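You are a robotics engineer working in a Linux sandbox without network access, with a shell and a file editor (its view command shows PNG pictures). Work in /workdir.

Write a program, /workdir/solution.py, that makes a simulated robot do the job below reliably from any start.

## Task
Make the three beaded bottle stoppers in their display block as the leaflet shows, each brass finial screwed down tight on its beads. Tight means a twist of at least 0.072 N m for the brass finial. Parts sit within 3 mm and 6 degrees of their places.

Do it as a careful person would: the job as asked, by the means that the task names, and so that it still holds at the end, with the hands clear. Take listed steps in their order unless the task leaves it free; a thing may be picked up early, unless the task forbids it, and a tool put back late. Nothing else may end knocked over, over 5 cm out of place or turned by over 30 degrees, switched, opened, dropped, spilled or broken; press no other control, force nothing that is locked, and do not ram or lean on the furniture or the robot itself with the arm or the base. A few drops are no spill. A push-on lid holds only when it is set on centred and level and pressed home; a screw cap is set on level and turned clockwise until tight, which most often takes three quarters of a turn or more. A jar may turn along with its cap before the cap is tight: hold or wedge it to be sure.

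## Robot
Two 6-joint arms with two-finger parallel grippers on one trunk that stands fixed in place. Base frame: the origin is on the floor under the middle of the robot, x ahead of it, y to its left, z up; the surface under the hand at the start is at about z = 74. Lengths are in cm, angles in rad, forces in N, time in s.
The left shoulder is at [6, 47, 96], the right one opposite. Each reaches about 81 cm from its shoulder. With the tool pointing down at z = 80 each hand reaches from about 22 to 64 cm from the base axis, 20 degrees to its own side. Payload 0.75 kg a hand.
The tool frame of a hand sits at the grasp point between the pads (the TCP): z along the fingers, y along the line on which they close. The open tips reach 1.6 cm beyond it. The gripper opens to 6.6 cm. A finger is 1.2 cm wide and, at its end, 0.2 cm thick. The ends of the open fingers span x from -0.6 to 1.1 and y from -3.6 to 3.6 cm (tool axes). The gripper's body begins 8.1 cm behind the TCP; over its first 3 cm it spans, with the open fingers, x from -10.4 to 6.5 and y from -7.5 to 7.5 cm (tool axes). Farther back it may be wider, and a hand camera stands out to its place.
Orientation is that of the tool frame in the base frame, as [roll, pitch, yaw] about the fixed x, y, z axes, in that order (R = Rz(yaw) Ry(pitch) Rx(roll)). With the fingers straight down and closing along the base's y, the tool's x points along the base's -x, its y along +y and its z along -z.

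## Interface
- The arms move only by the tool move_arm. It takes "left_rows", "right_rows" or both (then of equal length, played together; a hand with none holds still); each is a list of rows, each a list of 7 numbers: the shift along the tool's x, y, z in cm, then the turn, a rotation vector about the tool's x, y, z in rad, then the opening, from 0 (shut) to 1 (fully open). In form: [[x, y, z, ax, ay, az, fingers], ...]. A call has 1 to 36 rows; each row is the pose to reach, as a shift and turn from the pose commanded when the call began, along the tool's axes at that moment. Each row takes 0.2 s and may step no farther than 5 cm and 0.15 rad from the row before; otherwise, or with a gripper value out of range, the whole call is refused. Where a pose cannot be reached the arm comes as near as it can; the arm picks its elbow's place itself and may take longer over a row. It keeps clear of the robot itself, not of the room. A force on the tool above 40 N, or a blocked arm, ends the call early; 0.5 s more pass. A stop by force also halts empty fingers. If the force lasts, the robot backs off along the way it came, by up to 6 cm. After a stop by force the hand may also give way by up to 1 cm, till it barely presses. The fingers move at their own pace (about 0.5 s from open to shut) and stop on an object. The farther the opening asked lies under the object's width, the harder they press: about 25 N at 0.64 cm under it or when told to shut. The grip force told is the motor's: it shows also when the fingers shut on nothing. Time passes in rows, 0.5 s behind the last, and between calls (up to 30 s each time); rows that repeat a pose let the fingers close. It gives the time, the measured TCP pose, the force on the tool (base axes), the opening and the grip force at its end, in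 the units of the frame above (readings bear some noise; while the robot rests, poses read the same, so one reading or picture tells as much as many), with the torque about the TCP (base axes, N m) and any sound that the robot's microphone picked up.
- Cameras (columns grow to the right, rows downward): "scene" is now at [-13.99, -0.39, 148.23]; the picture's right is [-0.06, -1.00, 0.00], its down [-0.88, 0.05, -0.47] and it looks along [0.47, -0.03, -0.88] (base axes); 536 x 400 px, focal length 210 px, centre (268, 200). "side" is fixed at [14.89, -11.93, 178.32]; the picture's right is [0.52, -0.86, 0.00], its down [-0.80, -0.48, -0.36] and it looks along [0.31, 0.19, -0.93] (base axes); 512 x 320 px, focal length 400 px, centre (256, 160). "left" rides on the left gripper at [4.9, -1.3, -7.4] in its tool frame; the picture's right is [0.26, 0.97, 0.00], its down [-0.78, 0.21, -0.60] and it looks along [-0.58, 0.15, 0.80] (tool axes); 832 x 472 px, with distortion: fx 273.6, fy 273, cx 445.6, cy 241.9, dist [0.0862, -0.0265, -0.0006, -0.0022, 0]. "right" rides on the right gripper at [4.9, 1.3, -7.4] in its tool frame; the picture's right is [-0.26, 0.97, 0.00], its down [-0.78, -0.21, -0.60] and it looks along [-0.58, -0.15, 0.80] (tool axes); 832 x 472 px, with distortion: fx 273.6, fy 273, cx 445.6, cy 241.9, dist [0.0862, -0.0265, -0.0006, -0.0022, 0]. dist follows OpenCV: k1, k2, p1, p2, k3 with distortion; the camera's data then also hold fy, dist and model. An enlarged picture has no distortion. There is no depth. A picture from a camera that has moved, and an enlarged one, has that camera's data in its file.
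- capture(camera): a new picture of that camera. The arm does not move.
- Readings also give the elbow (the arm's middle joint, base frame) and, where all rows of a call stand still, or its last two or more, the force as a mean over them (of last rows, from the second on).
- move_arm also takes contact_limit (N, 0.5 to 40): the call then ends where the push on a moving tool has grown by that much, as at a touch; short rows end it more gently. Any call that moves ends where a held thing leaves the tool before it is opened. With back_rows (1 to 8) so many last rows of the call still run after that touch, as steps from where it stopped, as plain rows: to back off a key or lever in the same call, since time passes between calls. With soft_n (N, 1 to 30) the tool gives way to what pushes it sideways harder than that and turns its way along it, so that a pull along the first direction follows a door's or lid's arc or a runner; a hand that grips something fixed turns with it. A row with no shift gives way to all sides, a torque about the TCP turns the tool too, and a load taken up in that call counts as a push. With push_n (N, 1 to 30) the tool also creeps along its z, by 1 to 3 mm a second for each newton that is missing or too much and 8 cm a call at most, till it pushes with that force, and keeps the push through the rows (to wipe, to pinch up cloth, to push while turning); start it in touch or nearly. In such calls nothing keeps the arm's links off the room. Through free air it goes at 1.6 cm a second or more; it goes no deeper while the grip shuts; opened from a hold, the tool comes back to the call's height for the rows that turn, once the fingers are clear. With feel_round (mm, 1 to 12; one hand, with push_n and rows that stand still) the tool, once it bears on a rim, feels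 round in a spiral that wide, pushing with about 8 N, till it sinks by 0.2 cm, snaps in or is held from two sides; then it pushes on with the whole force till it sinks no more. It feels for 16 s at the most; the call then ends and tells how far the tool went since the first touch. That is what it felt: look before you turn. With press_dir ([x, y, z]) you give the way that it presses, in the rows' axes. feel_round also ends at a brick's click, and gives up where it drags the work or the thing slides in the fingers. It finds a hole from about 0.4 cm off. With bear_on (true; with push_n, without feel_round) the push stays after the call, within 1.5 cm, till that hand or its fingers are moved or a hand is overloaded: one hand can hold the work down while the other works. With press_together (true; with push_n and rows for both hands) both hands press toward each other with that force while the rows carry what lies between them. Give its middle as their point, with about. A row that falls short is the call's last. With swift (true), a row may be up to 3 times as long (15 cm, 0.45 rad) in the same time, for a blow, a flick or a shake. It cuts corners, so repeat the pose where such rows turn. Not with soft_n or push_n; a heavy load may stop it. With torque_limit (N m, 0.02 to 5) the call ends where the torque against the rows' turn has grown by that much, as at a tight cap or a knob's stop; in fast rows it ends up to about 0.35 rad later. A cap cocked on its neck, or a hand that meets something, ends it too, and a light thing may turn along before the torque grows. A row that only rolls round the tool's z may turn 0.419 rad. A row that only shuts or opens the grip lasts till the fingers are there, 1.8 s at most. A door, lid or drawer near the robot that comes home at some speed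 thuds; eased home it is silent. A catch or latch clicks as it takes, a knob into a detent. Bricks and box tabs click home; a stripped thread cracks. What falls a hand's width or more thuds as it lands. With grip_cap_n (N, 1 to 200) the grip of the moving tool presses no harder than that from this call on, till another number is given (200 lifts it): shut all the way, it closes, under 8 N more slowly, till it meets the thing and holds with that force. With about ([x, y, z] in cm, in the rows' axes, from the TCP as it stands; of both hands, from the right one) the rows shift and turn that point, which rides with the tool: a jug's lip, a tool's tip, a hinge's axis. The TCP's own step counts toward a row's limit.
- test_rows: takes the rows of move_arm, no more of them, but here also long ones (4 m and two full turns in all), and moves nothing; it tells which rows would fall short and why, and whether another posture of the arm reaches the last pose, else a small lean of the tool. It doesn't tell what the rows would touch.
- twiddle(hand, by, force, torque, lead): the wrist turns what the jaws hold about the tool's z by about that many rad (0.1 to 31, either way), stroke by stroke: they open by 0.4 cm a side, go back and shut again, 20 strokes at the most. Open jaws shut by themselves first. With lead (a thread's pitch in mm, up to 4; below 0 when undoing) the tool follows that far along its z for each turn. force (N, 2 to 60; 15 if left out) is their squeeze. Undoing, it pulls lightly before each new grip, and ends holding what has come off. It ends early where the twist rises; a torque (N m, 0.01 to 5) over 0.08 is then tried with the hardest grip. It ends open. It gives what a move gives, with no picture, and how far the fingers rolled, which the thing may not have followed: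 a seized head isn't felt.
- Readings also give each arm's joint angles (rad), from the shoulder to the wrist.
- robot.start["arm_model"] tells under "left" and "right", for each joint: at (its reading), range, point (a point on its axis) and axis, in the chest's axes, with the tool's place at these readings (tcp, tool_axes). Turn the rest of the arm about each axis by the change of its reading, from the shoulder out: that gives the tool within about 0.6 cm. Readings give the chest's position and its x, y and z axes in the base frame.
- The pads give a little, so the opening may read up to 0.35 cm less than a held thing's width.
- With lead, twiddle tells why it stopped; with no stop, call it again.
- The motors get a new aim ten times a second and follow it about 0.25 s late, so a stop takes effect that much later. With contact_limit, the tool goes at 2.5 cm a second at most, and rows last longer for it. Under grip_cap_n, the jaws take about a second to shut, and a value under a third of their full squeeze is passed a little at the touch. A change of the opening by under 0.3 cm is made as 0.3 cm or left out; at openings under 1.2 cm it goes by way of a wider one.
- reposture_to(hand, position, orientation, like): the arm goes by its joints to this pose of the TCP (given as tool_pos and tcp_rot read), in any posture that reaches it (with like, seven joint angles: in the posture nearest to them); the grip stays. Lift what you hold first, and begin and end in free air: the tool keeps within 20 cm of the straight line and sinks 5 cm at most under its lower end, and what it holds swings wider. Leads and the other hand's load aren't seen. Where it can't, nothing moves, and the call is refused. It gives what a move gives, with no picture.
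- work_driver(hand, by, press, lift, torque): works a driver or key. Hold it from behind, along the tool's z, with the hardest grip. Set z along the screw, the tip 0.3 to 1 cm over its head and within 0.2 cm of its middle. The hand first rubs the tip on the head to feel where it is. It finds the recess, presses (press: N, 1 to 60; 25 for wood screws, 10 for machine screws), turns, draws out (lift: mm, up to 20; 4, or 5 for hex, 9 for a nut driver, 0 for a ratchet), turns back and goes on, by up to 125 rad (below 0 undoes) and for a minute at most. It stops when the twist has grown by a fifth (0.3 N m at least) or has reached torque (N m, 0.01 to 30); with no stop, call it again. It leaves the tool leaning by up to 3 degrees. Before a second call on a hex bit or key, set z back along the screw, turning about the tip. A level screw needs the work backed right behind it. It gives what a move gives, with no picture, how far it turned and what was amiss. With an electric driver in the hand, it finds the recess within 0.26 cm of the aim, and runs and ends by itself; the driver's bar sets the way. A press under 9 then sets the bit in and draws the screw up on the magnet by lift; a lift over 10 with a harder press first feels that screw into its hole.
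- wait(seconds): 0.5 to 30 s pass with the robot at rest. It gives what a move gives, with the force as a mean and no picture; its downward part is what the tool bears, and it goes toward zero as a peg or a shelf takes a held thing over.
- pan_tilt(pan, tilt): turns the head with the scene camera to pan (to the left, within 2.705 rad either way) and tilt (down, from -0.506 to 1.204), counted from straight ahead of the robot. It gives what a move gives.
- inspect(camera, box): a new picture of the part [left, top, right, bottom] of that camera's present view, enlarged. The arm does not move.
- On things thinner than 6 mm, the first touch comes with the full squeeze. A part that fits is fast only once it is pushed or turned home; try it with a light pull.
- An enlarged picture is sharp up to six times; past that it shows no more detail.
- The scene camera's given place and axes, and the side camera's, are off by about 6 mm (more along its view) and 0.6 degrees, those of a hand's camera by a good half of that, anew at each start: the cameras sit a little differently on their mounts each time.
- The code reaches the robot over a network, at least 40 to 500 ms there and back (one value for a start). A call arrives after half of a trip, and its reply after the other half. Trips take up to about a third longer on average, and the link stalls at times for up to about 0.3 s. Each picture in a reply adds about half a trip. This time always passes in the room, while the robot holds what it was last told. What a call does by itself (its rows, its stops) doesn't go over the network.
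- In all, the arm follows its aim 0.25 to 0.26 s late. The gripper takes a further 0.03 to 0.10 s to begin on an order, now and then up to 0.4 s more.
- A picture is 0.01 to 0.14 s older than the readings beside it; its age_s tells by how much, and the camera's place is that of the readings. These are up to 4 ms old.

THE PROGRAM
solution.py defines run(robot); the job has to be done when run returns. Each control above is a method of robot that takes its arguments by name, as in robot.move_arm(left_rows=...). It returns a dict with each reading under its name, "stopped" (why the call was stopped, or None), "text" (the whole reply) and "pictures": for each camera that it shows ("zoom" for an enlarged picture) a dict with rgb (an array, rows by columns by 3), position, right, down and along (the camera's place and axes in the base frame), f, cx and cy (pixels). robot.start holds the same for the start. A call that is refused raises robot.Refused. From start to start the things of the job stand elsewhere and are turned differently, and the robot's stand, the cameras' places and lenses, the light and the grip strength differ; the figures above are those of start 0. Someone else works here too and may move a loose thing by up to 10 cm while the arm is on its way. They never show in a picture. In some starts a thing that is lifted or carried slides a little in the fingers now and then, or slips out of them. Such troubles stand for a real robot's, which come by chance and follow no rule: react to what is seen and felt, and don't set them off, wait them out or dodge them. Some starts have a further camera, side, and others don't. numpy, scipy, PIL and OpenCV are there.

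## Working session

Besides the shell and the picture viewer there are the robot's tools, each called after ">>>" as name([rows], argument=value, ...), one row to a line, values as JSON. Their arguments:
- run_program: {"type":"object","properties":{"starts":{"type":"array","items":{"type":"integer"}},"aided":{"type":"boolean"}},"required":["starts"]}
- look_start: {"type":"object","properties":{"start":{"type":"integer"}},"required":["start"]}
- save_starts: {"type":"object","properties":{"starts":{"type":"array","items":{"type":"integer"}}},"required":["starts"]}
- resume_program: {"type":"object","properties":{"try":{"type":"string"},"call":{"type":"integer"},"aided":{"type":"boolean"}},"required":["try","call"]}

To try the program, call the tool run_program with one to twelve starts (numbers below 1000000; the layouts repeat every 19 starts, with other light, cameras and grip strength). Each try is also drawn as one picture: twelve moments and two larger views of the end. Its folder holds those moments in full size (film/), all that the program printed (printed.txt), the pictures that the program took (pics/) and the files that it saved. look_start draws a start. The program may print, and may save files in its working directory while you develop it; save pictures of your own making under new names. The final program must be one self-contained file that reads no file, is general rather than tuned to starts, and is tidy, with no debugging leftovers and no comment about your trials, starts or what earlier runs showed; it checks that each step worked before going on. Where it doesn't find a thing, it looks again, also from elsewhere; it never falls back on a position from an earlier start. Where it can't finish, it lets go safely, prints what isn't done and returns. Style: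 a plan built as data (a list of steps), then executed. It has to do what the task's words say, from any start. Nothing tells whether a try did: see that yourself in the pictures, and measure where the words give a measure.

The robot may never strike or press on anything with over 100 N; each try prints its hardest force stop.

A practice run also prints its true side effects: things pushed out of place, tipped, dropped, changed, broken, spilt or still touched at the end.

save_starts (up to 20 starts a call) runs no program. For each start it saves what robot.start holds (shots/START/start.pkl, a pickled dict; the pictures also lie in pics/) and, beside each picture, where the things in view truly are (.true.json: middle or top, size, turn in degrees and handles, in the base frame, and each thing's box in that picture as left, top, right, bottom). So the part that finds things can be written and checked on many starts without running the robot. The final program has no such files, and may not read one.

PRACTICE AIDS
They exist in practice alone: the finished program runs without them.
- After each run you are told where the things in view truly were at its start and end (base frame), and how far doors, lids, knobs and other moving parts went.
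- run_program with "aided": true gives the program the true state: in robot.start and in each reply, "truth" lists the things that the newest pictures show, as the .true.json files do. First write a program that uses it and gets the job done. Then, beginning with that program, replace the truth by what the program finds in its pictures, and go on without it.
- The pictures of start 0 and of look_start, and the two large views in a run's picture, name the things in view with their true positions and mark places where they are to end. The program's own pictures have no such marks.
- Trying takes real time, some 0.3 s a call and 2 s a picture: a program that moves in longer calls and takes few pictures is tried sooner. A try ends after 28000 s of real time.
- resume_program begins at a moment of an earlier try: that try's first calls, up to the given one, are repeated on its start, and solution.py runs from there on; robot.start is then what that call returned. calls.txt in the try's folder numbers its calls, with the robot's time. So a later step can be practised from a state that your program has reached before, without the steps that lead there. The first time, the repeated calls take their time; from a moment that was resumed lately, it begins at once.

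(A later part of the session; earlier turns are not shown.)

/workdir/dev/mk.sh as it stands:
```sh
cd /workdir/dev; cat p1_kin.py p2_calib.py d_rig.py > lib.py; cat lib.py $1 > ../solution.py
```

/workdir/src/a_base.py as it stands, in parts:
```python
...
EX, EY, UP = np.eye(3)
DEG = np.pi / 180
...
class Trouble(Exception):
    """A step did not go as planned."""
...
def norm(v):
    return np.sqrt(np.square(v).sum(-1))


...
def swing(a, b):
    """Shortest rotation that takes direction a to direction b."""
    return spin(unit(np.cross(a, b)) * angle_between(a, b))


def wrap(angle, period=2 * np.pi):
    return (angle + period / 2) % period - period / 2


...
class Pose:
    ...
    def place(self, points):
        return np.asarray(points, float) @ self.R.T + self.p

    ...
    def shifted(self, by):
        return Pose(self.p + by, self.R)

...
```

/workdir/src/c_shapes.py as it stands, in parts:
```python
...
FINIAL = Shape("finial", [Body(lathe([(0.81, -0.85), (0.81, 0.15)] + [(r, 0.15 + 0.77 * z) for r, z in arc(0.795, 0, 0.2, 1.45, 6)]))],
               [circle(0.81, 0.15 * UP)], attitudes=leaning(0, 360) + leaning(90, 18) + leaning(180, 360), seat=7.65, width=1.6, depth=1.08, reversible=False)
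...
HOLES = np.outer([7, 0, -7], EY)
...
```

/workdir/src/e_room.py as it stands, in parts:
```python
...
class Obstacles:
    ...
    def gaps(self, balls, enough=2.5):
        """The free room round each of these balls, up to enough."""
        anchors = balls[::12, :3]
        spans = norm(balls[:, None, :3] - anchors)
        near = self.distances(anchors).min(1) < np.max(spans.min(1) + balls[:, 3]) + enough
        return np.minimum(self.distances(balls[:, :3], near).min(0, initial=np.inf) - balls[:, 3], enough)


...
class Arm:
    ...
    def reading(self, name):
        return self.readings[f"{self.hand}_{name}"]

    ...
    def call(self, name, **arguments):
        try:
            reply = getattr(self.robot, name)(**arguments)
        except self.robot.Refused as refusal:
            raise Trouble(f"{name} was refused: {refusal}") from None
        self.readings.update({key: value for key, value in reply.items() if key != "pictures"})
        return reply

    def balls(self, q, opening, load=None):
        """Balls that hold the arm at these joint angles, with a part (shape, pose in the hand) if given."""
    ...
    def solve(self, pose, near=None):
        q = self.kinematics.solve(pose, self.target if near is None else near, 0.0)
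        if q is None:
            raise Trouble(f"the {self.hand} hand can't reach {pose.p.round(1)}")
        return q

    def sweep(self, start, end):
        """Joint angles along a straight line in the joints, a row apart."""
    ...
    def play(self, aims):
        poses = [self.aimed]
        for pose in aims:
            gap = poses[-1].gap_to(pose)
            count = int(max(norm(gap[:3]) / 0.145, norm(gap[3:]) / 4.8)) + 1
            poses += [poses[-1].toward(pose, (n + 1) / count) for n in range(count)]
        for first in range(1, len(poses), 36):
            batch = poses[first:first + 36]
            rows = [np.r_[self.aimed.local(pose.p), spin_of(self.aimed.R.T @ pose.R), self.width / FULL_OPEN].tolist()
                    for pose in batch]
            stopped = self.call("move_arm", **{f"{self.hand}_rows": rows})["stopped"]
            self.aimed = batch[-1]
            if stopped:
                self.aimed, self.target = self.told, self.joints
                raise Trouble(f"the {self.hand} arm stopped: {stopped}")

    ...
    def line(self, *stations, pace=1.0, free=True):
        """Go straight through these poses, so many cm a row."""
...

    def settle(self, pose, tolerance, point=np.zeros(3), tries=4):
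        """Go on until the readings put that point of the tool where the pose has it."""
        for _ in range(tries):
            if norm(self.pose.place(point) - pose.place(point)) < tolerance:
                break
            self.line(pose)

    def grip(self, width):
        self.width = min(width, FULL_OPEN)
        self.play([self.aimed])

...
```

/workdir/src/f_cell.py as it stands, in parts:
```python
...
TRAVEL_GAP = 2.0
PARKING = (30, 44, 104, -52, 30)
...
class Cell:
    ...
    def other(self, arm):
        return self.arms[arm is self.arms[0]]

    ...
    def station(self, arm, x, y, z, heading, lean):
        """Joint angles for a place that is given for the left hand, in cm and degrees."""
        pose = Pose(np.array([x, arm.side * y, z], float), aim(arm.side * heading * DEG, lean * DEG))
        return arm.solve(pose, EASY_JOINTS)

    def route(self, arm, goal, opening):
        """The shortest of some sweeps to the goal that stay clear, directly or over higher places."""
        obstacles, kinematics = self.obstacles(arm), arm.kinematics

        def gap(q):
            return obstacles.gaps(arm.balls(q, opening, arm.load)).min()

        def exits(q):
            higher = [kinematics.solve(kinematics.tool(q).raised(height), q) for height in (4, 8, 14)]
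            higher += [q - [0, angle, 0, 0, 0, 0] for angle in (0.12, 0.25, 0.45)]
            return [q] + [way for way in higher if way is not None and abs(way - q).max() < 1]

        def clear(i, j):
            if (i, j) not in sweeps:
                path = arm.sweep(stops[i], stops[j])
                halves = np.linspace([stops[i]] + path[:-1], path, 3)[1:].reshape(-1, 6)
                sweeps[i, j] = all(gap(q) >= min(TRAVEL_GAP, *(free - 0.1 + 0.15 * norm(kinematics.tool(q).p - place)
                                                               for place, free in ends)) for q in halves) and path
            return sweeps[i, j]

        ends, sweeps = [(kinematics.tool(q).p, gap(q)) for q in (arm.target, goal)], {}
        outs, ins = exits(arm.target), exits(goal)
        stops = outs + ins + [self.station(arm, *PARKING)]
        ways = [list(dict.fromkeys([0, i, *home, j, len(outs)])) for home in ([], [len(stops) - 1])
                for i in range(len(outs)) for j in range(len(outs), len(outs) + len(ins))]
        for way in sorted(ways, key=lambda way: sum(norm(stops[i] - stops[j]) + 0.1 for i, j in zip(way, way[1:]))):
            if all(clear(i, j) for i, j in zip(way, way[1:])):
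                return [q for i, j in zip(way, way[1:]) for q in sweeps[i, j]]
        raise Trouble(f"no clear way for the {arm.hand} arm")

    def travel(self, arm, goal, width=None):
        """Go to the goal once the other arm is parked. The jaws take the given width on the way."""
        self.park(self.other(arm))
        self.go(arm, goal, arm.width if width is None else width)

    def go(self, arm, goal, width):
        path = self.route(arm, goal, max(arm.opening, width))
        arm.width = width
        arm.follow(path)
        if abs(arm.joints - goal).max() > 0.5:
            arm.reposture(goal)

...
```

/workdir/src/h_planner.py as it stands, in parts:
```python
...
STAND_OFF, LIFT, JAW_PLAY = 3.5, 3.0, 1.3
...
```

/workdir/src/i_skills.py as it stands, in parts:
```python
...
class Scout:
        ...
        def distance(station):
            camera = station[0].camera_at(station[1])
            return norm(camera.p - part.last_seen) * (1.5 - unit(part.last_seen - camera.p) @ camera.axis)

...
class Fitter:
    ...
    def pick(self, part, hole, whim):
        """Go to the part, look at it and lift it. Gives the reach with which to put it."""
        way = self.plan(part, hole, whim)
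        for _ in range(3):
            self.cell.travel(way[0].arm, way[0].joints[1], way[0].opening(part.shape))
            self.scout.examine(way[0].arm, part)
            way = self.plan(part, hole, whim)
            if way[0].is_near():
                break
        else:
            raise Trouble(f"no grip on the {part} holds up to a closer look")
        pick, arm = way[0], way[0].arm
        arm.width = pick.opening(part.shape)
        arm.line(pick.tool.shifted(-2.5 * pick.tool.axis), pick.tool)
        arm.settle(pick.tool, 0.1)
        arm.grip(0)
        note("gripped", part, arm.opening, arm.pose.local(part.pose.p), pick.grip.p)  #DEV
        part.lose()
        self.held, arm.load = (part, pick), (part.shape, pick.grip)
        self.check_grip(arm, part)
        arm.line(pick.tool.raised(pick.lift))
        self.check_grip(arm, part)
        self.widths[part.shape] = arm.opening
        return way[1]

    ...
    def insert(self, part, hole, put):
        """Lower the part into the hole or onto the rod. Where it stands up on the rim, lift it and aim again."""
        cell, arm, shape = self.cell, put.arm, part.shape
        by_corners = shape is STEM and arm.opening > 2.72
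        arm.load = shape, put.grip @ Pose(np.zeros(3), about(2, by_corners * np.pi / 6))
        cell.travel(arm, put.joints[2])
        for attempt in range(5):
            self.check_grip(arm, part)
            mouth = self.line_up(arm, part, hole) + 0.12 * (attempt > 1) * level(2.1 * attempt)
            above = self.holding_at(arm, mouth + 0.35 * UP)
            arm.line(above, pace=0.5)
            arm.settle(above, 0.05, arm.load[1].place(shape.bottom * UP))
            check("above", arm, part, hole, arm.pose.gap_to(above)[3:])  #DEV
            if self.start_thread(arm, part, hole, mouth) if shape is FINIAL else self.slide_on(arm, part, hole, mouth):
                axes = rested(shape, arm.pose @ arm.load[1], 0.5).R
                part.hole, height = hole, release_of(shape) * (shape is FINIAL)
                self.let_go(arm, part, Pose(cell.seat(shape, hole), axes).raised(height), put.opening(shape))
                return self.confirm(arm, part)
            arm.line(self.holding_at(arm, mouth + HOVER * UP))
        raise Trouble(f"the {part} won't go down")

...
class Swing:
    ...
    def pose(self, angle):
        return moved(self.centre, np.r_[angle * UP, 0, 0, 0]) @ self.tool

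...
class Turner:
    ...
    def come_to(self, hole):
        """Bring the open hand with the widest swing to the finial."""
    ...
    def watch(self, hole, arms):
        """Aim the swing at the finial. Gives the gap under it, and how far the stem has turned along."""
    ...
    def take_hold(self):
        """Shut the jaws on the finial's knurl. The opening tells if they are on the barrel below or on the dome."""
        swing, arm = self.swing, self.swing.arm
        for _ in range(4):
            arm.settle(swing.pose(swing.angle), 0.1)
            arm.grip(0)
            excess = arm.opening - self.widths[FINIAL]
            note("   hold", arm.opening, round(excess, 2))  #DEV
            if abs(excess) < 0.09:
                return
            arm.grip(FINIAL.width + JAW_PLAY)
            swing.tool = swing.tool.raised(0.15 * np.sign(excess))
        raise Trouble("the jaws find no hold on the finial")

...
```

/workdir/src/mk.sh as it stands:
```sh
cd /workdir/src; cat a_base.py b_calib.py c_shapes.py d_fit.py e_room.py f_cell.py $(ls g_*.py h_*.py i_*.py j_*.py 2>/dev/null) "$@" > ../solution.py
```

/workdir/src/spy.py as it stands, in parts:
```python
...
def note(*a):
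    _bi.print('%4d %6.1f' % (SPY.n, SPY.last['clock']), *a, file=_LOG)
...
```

```bash
cd /workdir/src; cat > ed.py <<'E'
import os; os.chdir('/workdir/src')
def sub(f,a,b,n=1):
    s=open(f).read(); assert s.count(a)>=1,(f,a); open(f,'w').write(s.replace(a,b) if n==0 else s.replace(a,b,n))
def between(f,a,b,new):
    s=open(f).read(); i=s.index(a); j=s.index(b,i) if b else len(s); open(f,'w').write(s[:i]+new+s[j:])
E
python3 - <<'E'
exec(open('/workdir/src/ed.py').read())
between('f_cell.py',"    def route(self","    def travel(",'''    def route(self, arm, goal, opening):
        """The shortest of some sweeps to the goal that stay clear, directly or over higher places.

        Near an end that is in a tight place the gap may be small, but it should grow with the distance.
        """
        obstacles, kinematics = self.obstacles(arm), arm.kinematics

        def gap(q):
            return obstacles.gaps(arm.balls(q, opening, arm.load)).min()

        def exits(q):
            tool = kinematics.tool(q)
            shifts = [4 * UP, 8 * UP, 14 * UP, -2.5 * tool.axis, 5 * UP - 2.5 * tool.axis]
            ways = [kinematics.solve(tool.shifted(shift), q) for shift in shifts]
            ways += [q - [0, angle, 0, 0, 0, 0] for angle in (0.12, 0.25, 0.45)]
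            return [q] + [way for way in ways if way is not None and abs(way - q).max() < 1]

        def clear(i, j, growth):
            if (i, j, growth) not in known:
                path = np.array([stops[i]] + arm.sweep(stops[i], stops[j]))
                known[i, j, growth] = all(
                    gap(q) >= min(TRAVEL_GAP, *(free - 0.1 + growth * norm(kinematics.tool(q).p - place) for place, free in ends))
                    for q in np.r_[path[1:], (path[1:] + path[:-1]) / 2])
            return known[i, j, growth]

        ends, known = [(kinematics.tool(q).p, gap(q)) for q in (arm.target, goal)], {}
        outs, ins = exits(arm.target), exits(goal)
        stops = outs + ins + [self.station(arm, *PARKING)]
        ways = [list(dict.fromkeys([0, i, *home, j, len(outs)])) for home in ([], [len(stops) - 1])
                for i in range(len(outs)) for j in range(len(outs), len(outs) + len(ins))]
        ways = sorted(([*zip(way, way[1:])] for way in ways), key=lambda legs: sum(norm(stops[i] - stops[j]) + 0.1 for i, j in legs))
        for growth, legs in itertools.product((0.15, 0.05, 0.0), ways):
            if all(clear(i, j, growth) for i, j in legs):
                return [q for i, j in legs for q in arm.sweep(stops[i], stops[j])]
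        raise Trouble(f"no clear way for the {arm.hand} arm")

''')
between('e_room.py',"    def settle(","    def grip(",'''    def settle(self, pose, point=np.zeros(3), tries=3):
        """Go on until the readings put that point of the tool where the pose has it, or nearly."""
        for _ in range(tries):
            if norm((self.pose.place(point) - pose.place(point)) * [1, 1, 0.7]) < 0.11:
                return
            self.line(pose)
        if norm(self.pose.place(point) - pose.place(point)) > 0.7:
            raise Trouble(f"the {self.hand} hand does not get to its place")

''')
sub('i_skills.py',"arm.settle(pick.tool, 0.1)","arm.settle(pick.tool)")
sub('i_skills.py',"arm.settle(above, 0.05, ","arm.settle(above, ")
sub('i_skills.py',"arm.settle(swing.pose(swing.angle), 0.1)","arm.settle(swing.pose(swing.angle))")
sub('e_room.py',"""self.call("move_arm", **{f"{self.hand}_rows": rows})""","""self.call("move_arm", **{f"{self.hand}_rows": rows}, **EXTRA)""")
open('e_room.py','a').write("EXTRA = {}  #DEV\n")
E
cat > x3.py <<'E'
RESUME = '/workdir/runs/023_start42/ck/07.pkl'
class Meter:
    def __init__(s, job, hole): s.job, s.hole, s.rel, s.tot, s.sy, s.stot = job, hole, None, 0, None, 0
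    def __call__(s, *tag):
        p = s.job.cell.block.place(HOLES[s.hole]); T = SPY.last['truth']; arm = s.job.turner.swing.arm
        f, st = (min([t for t in T if n in t['name']], key=lambda t: norm(np.array(t['centre']) - p)) for n in ('finial', 'stem'))
        rel = f['yaw'] - st['yaw']
        if s.rel is not None: s.tot -= wrap(rel - s.rel, 360); s.stot -= wrap(st['yaw'] - s.sy, 360)
        s.rel, s.sy = rel, st['yaw']
        note('M', *tag, 'net', s.tot, 'stem', s.stot, 'tilt', st['tilt'], f['centre'], 'open', arm.opening, arm.reading('finger_force'), 'F', arm.reading('force'), 'Tz', arm.reading('wrist_torque')[2])
def wstroke(t, m, angle, wedge, tag):
    sw = t.swing; sw.go(angle / 2); t.take_hold(); sw.go(sw.angle, wedge, free=False)
    sw.go(0.0, wedge, free=False); m('  mid', tag)
    sw.go(-angle / 2, wedge, free=False); m('end', tag)
    sw.go(sw.angle, free=False); sw.arm.grip(FINIAL.width + JAW_PLAY)
def EXPERIMENT(job):
    t = job.turner; t.come_to(1); m = Meter(job, 1); m('start')
    for w in (.3, .3, .5, .5, .5, .7, .7, .7, .7, .9, .9, .9, 1.1, 1.1, 1.1, 1.3, 1.3, 1.3):
        wstroke(t, m, 60 * DEG, w * EY, w)
    t.watch(1, [t.swing.arm, job.cell.other(t.swing.arm)])
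E
sh mk.sh spy.py x3.py; tail -n 3 /workdir/runs/023_start42/calls.txt | cut -c1-200
```

```text
405 713.6 s inspect
406 716.6 s move_arm
407 718.3 s move_arm
```

>>> resume_program(try="023_start42", call=407, aided=true)

```text
start 42: the program ran to its end; ended at 923 s after 149 calls; force stops 0; side effects: none; picture: runs/024_start42/film.png
truly, at the start (base frame, cm): stopper stem middle [52.1, -23.0, 76.5], turned -90.0 degrees; teal cube bead middle [40.7, 33.7, 76.1], turned -94.0 degrees; white round bead middle [30.8, 39.3, 74.9], turned 24.0 degrees; pink barrel bead middle [32.9, 12.8, 76.1], turned 70.0 degrees; stopper stem middle [52.1, -29.2, 76.5], turned -90.0 degrees; purple cube bead middle [47.6, 10.6, 76.1], turned 60.0 degrees; yellow round bead middle [43.6, 10.6, 76.1], turned -89.0 degrees; teal barrel bead middle [38.9, 7.8, 76.1], turned -10.0 degrees; stopper stem middle [52.1, -35.4, 76.5], turned -90.0 degrees; pink cube bead middle [44.1, 1.9, 76.1], turned -32.0 degrees; blue round bead middle [44.6, 19.5, 76.1], turned 39.0 degrees; white barrel bead middle [25.7, -3.5, 74.9], turned -150.0 degrees; brass finial middle [32.8, -33.4, 76.1], turned -172.0 degrees; brass finial middle [53.0, -39.1, 76.1], turned 180.0 degrees; brass finial middle [34.8, -8.7, 76.1], turned -100.0 degrees; beige project board middle [45.5, -4.0, 75.1], turned -90.0 degrees
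truly, at the end (base frame, cm): stopper stem middle [52.1, -23.0, 76.5], turned -90.0 degrees; teal cube bead middle [40.7, 33.7, 76.1], turned -94.0 degrees; white round bead middle [30.8, 39.3, 74.9], turned 24.0 degrees; pink barrel bead middle [32.9, 12.8, 76.1], turned 70.0 degrees; stopper stem middle [52.1, -3.8, 81.5], turned -180.0 degrees; purple cube bead middle [52.1, -3.8, 81.7], turned 0.0 degrees; yellow round bead middle [52.1, -3.8, 83.5], turned 123.0 degrees; teal barrel bead middle [52.1, -3.7, 85.3], turned -151.0 degrees; stopper stem middle [52.1, -35.4, 76.5], turned -90.0 degrees; pink cube bead middle [44.1, 1.9, 76.1], turned -32.0 degrees; blue round bead middle [44.6, 19.5, 76.1], turned 39.0 degrees; white barrel bead middle [25.7, -3.5, 74.9], turned -150.0 degrees; brass finial middle [52.1, -3.8, 87.0], turned -12.0 degrees; brass finial middle [53.0, -39.1, 76.1], turned 180.0 degrees; brass finial middle [34.8, -8.7, 76.1], turned -100.0 degrees; display block middle [52.1, -3.8, 77.3], turned -90.0 degrees
```

```bash
cd /workdir; grep " M \|!!\|Traceback\|watch" runs/024_start42/log.txt | tail -80; wc -l src/*.py
```

```text
 410  719.5    watch gap 0.08 followed -3 [-0.09 -0.01  0.05]  | true [51.9, -4.1, 87.1] yaw -105.0 tilt 0 stem [51.9, -4.1, 81.5] yaw -30.0 tilt 0
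 411  721.9 M start net 0 stem 0 tilt 0 [51.9, -4.1, 87.1] open 2.89 0.1 F [-2.9, -1.8, 1.1] Tz -0.04
 418  730.7 M   mid 0.3 net 4.0 stem 25.0 tilt 1 [52.0, -3.9, 87.1] open 1.48 32.5 F [4.8, 3.8, 0.1] Tz -0.02
 419  732.4 M end 0.3 net 14.0 stem 44.0 tilt 1 [52.0, -3.8, 87.1] open 1.48 33.0 F [-4.0, -4.4, 2.7] Tz 0.05
 426  741.8 M   mid 0.3 net 16.0 stem 74.0 tilt 1 [52.1, -3.8, 87.1] open 1.48 32.7 F [3.5, 2.7, -2.2] Tz -0.01
 427  743.5 M end 0.3 net 16.0 stem 104.0 tilt 1 [52.1, -3.9, 87.1] open 1.48 32.4 F [-2.9, -5.2, 1.1] Tz 0.01
 434  753.2 M   mid 0.5 net 19.0 stem 130.0 tilt 2 [52.1, -3.7, 87.1] open 1.43 33.2 F [4.4, 3.8, 0.4] Tz 0.0
 435  754.9 M end 0.5 net 20.0 stem 159.0 tilt 1 [52.0, -3.8, 87.1] open 1.43 32.9 F [-3.6, -4.0, 0.1] Tz 0.02
 442  764.4 M   mid 0.5 net 20.0 stem 186.0 tilt 1 [52.0, -3.8, 87.1] open 1.48 32.9 F [5.0, 3.0, -1.8] Tz 0.0
 443  766.1 M end 0.5 net 20.0 stem 216.0 tilt 1 [52.0, -3.9, 87.1] open 1.48 32.6 F [-2.3, -4.7, 0.4] Tz 0.05
 449  774.8 M   mid 0.5 net 20.0 stem 247.0 tilt 1 [52.0, -3.8, 87.1] open 1.48 33.2 F [4.2, 2.8, -2.0] Tz 0.0
 450  776.4 M end 0.5 net 20.0 stem 277.0 tilt 1 [52.0, -3.8, 87.1] open 1.48 32.8 F [-3.1, -5.2, 1.0] Tz 0.07
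 457  786.0 M   mid 0.7 net 35.0 stem 292.0 tilt 3 [52.3, -3.6, 87.1] open 1.43 32.9 F [4.4, 1.0, -0.6] Tz -0.06
 458  787.7 M end 0.7 net 35.0 stem 322.0 tilt 3 [52.3, -3.7, 87.1] open 1.43 32.9 F [-3.4, -5.3, 1.1] Tz 0.04
 465  797.3 M   mid 0.7 net 36.0 stem 345.0 tilt 3 [52.2, -3.6, 87.1] open 1.48 33.2 F [4.0, 2.8, -0.1] Tz 0.01
 466  799.0 M end 0.7 net 36.0 stem 374.0 tilt 2 [52.2, -3.7, 87.1] open 1.48 33.1 F [-1.9, -5.0, -0.8] Tz 0.05
 472  807.4 M   mid 0.7 net 39.0 stem 399.0 tilt 3 [52.2, -3.7, 87.1] open 1.48 32.8 F [2.3, 1.8, -0.5] Tz 0.04
 473  809.1 M end 0.7 net 39.0 stem 429.0 tilt 3 [52.3, -3.7, 87.1] open 1.48 32.7 F [-4.0, -5.7, 2.2] Tz 0.1
 482  820.7 M   mid 0.7 net 41.0 stem 459.0 tilt 2 [52.2, -3.7, 87.1] open 1.43 33.0 F [5.4, 3.2, -0.7] Tz -0.03
 483  822.4 M end 0.7 net 40.0 stem 490.0 tilt 2 [52.2, -3.8, 87.1] open 1.43 33.1 F [-5.8, -6.2, 0.6] Tz 0.05
 489  830.8 M   mid 0.9 net 44.0 stem 506.0 tilt 4 [52.4, -3.5, 87.1] open 1.43 32.9 F [2.2, 1.7, -0.3] Tz 0.08
 490  832.5 M end 0.9 net 44.0 stem 536.0 tilt 2 [52.2, -3.7, 87.1] open 1.43 33.3 F [-1.9, -5.5, 0.7] Tz 0.07
 498  843.1 M   mid 0.9 net 44.0 stem 559.0 tilt 3 [52.2, -3.6, 87.1] open 1.46 32.8 F [4.8, 3.1, -0.6] Tz -0.02
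 499  844.8 M end 0.9 net 45.0 stem 587.0 tilt 3 [52.3, -3.6, 87.1] open 1.46 33.0 F [-2.9, -5.5, 0.4] Tz 0.02
 505  853.2 M   mid 0.9 net 44.0 stem 612.0 tilt 3 [52.3, -3.6, 87.1] open 1.48 33.4 F [4.0, 3.6, -0.4] Tz 0.01
 506  855.0 M end 0.9 net 44.0 stem 641.0 tilt 3 [52.3, -3.6, 87.1] open 1.48 32.9 F [-1.0, -4.1, 1.9] Tz -0.01
 512  863.4 M   mid 1.1 net 54.0 stem 657.0 tilt 4 [52.4, -3.5, 87.1] open 1.48 32.5 F [4.2, 0.7, -2.0] Tz -0.05
 513  865.1 M end 1.1 net 54.0 stem 687.0 tilt 3 [52.3, -3.6, 87.1] open 1.51 33.3 F [-3.3, -5.6, 0.2] Tz 0.07
 519  873.6 M   mid 1.1 net 55.0 stem 715.0 tilt 4 [52.3, -3.5, 87.1] open 1.46 32.7 F [3.4, 2.2, -1.1] Tz 0.02
 520  875.3 M end 1.1 net 56.0 stem 745.0 tilt 4 [52.4, -3.5, 87.1] open 1.46 33.0 F [-4.0, -6.5, 1.3] Tz 0.08
 529  887.0 M   mid 1.1 net 56.0 stem 765.0 tilt 4 [52.4, -3.5, 87.1] open 1.43 32.7 F [4.2, 1.7, -1.2] Tz -0.05
 530  888.7 M end 1.1 net 56.0 stem 794.0 tilt 3 [52.3, -3.5, 87.1] open 1.43 33.2 F [-2.3, -5.8, 1.5] Tz 0.11
 537  898.1 M   mid 1.3 net 85.0 stem 792.0 tilt 5 [52.5, -3.4, 87.1] open 1.48 32.8 F [2.7, -0.3, 0.6] Tz -0.01
 538  899.8 M end 1.3 net 107.0 stem 795.0 tilt 4 [52.4, -3.5, 87.1] open 1.46 32.7 F [-3.3, -5.7, 0.1] Tz 0.04
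 544  908.3 M   mid 1.3 net 107.0 stem 805.0 tilt 4 [52.3, -3.4, 87.1] open 1.43 32.9 F [3.4, 0.0, -1.7] Tz 0.0
 545  910.0 M end 1.3 net 107.0 stem 833.0 tilt 4 [52.4, -3.4, 87.1] open 1.43 33.4 F [-4.9, -6.8, 1.6] Tz 0.04
 551  918.4 M   mid 1.3 net 117.0 stem 841.0 tilt 4 [52.5, -3.3, 87.1] open 1.43 33.2 F [4.0, 0.5, -1.4] Tz 0.01
 552  920.1 M end 1.3 net 117.0 stem 870.0 tilt 3 [52.5, -3.4, 87.1] open 1.43 33.4 F [-2.9, -6.3, 0.3] Tz 0.08
 556  922.3    watch gap 0.07 followed 150 [0.11 0.27 0.05]  | true [52.1, -3.8, 87.0] yaw -12.0 tilt 0 stem [52.1, -3.8, 81.5] yaw -180.0 tilt 0
   272 src/a_base.py
   117 src/b_calib.py
   153 src/c_shapes.py
     8 src/ck.py
   145 src/d_fit.py
    66 src/dv.py
   212 src/e_room.py
     5 src/ed.py
     2 src/env.py
   142 src/f_cell.py
   215 src/g_sight.py
   163 src/h_planner.py
   446 src/i_skills.py
   106 src/j_plan.py
    36 src/mock.py
    88 src/spy.py
    13 src/t1.py
    21 src/t10.py
    23 src/t11.py
    12 src/t12.py
    15 src/t13.py
     7 src/t14.py
    27 src/t15.py
    18 src/t16.py
     7 src/t17.py
     4 src/t18.py
    11 src/t19.py
    24 src/t2.py
     9 src/t20.py
     7 src/t21.py
    11 src/t22.py
    30 src/t3.py
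     5 src/t4.py
    14 src/t5.py
    38 src/t6.py
    19 src/t7.py
    17 src/t8.py
    17 src/t9.py
    17 src/t_kin.py
    38 src/x1.py
     1 src/x2.py
    20 src/x3.py
  2601 total
```

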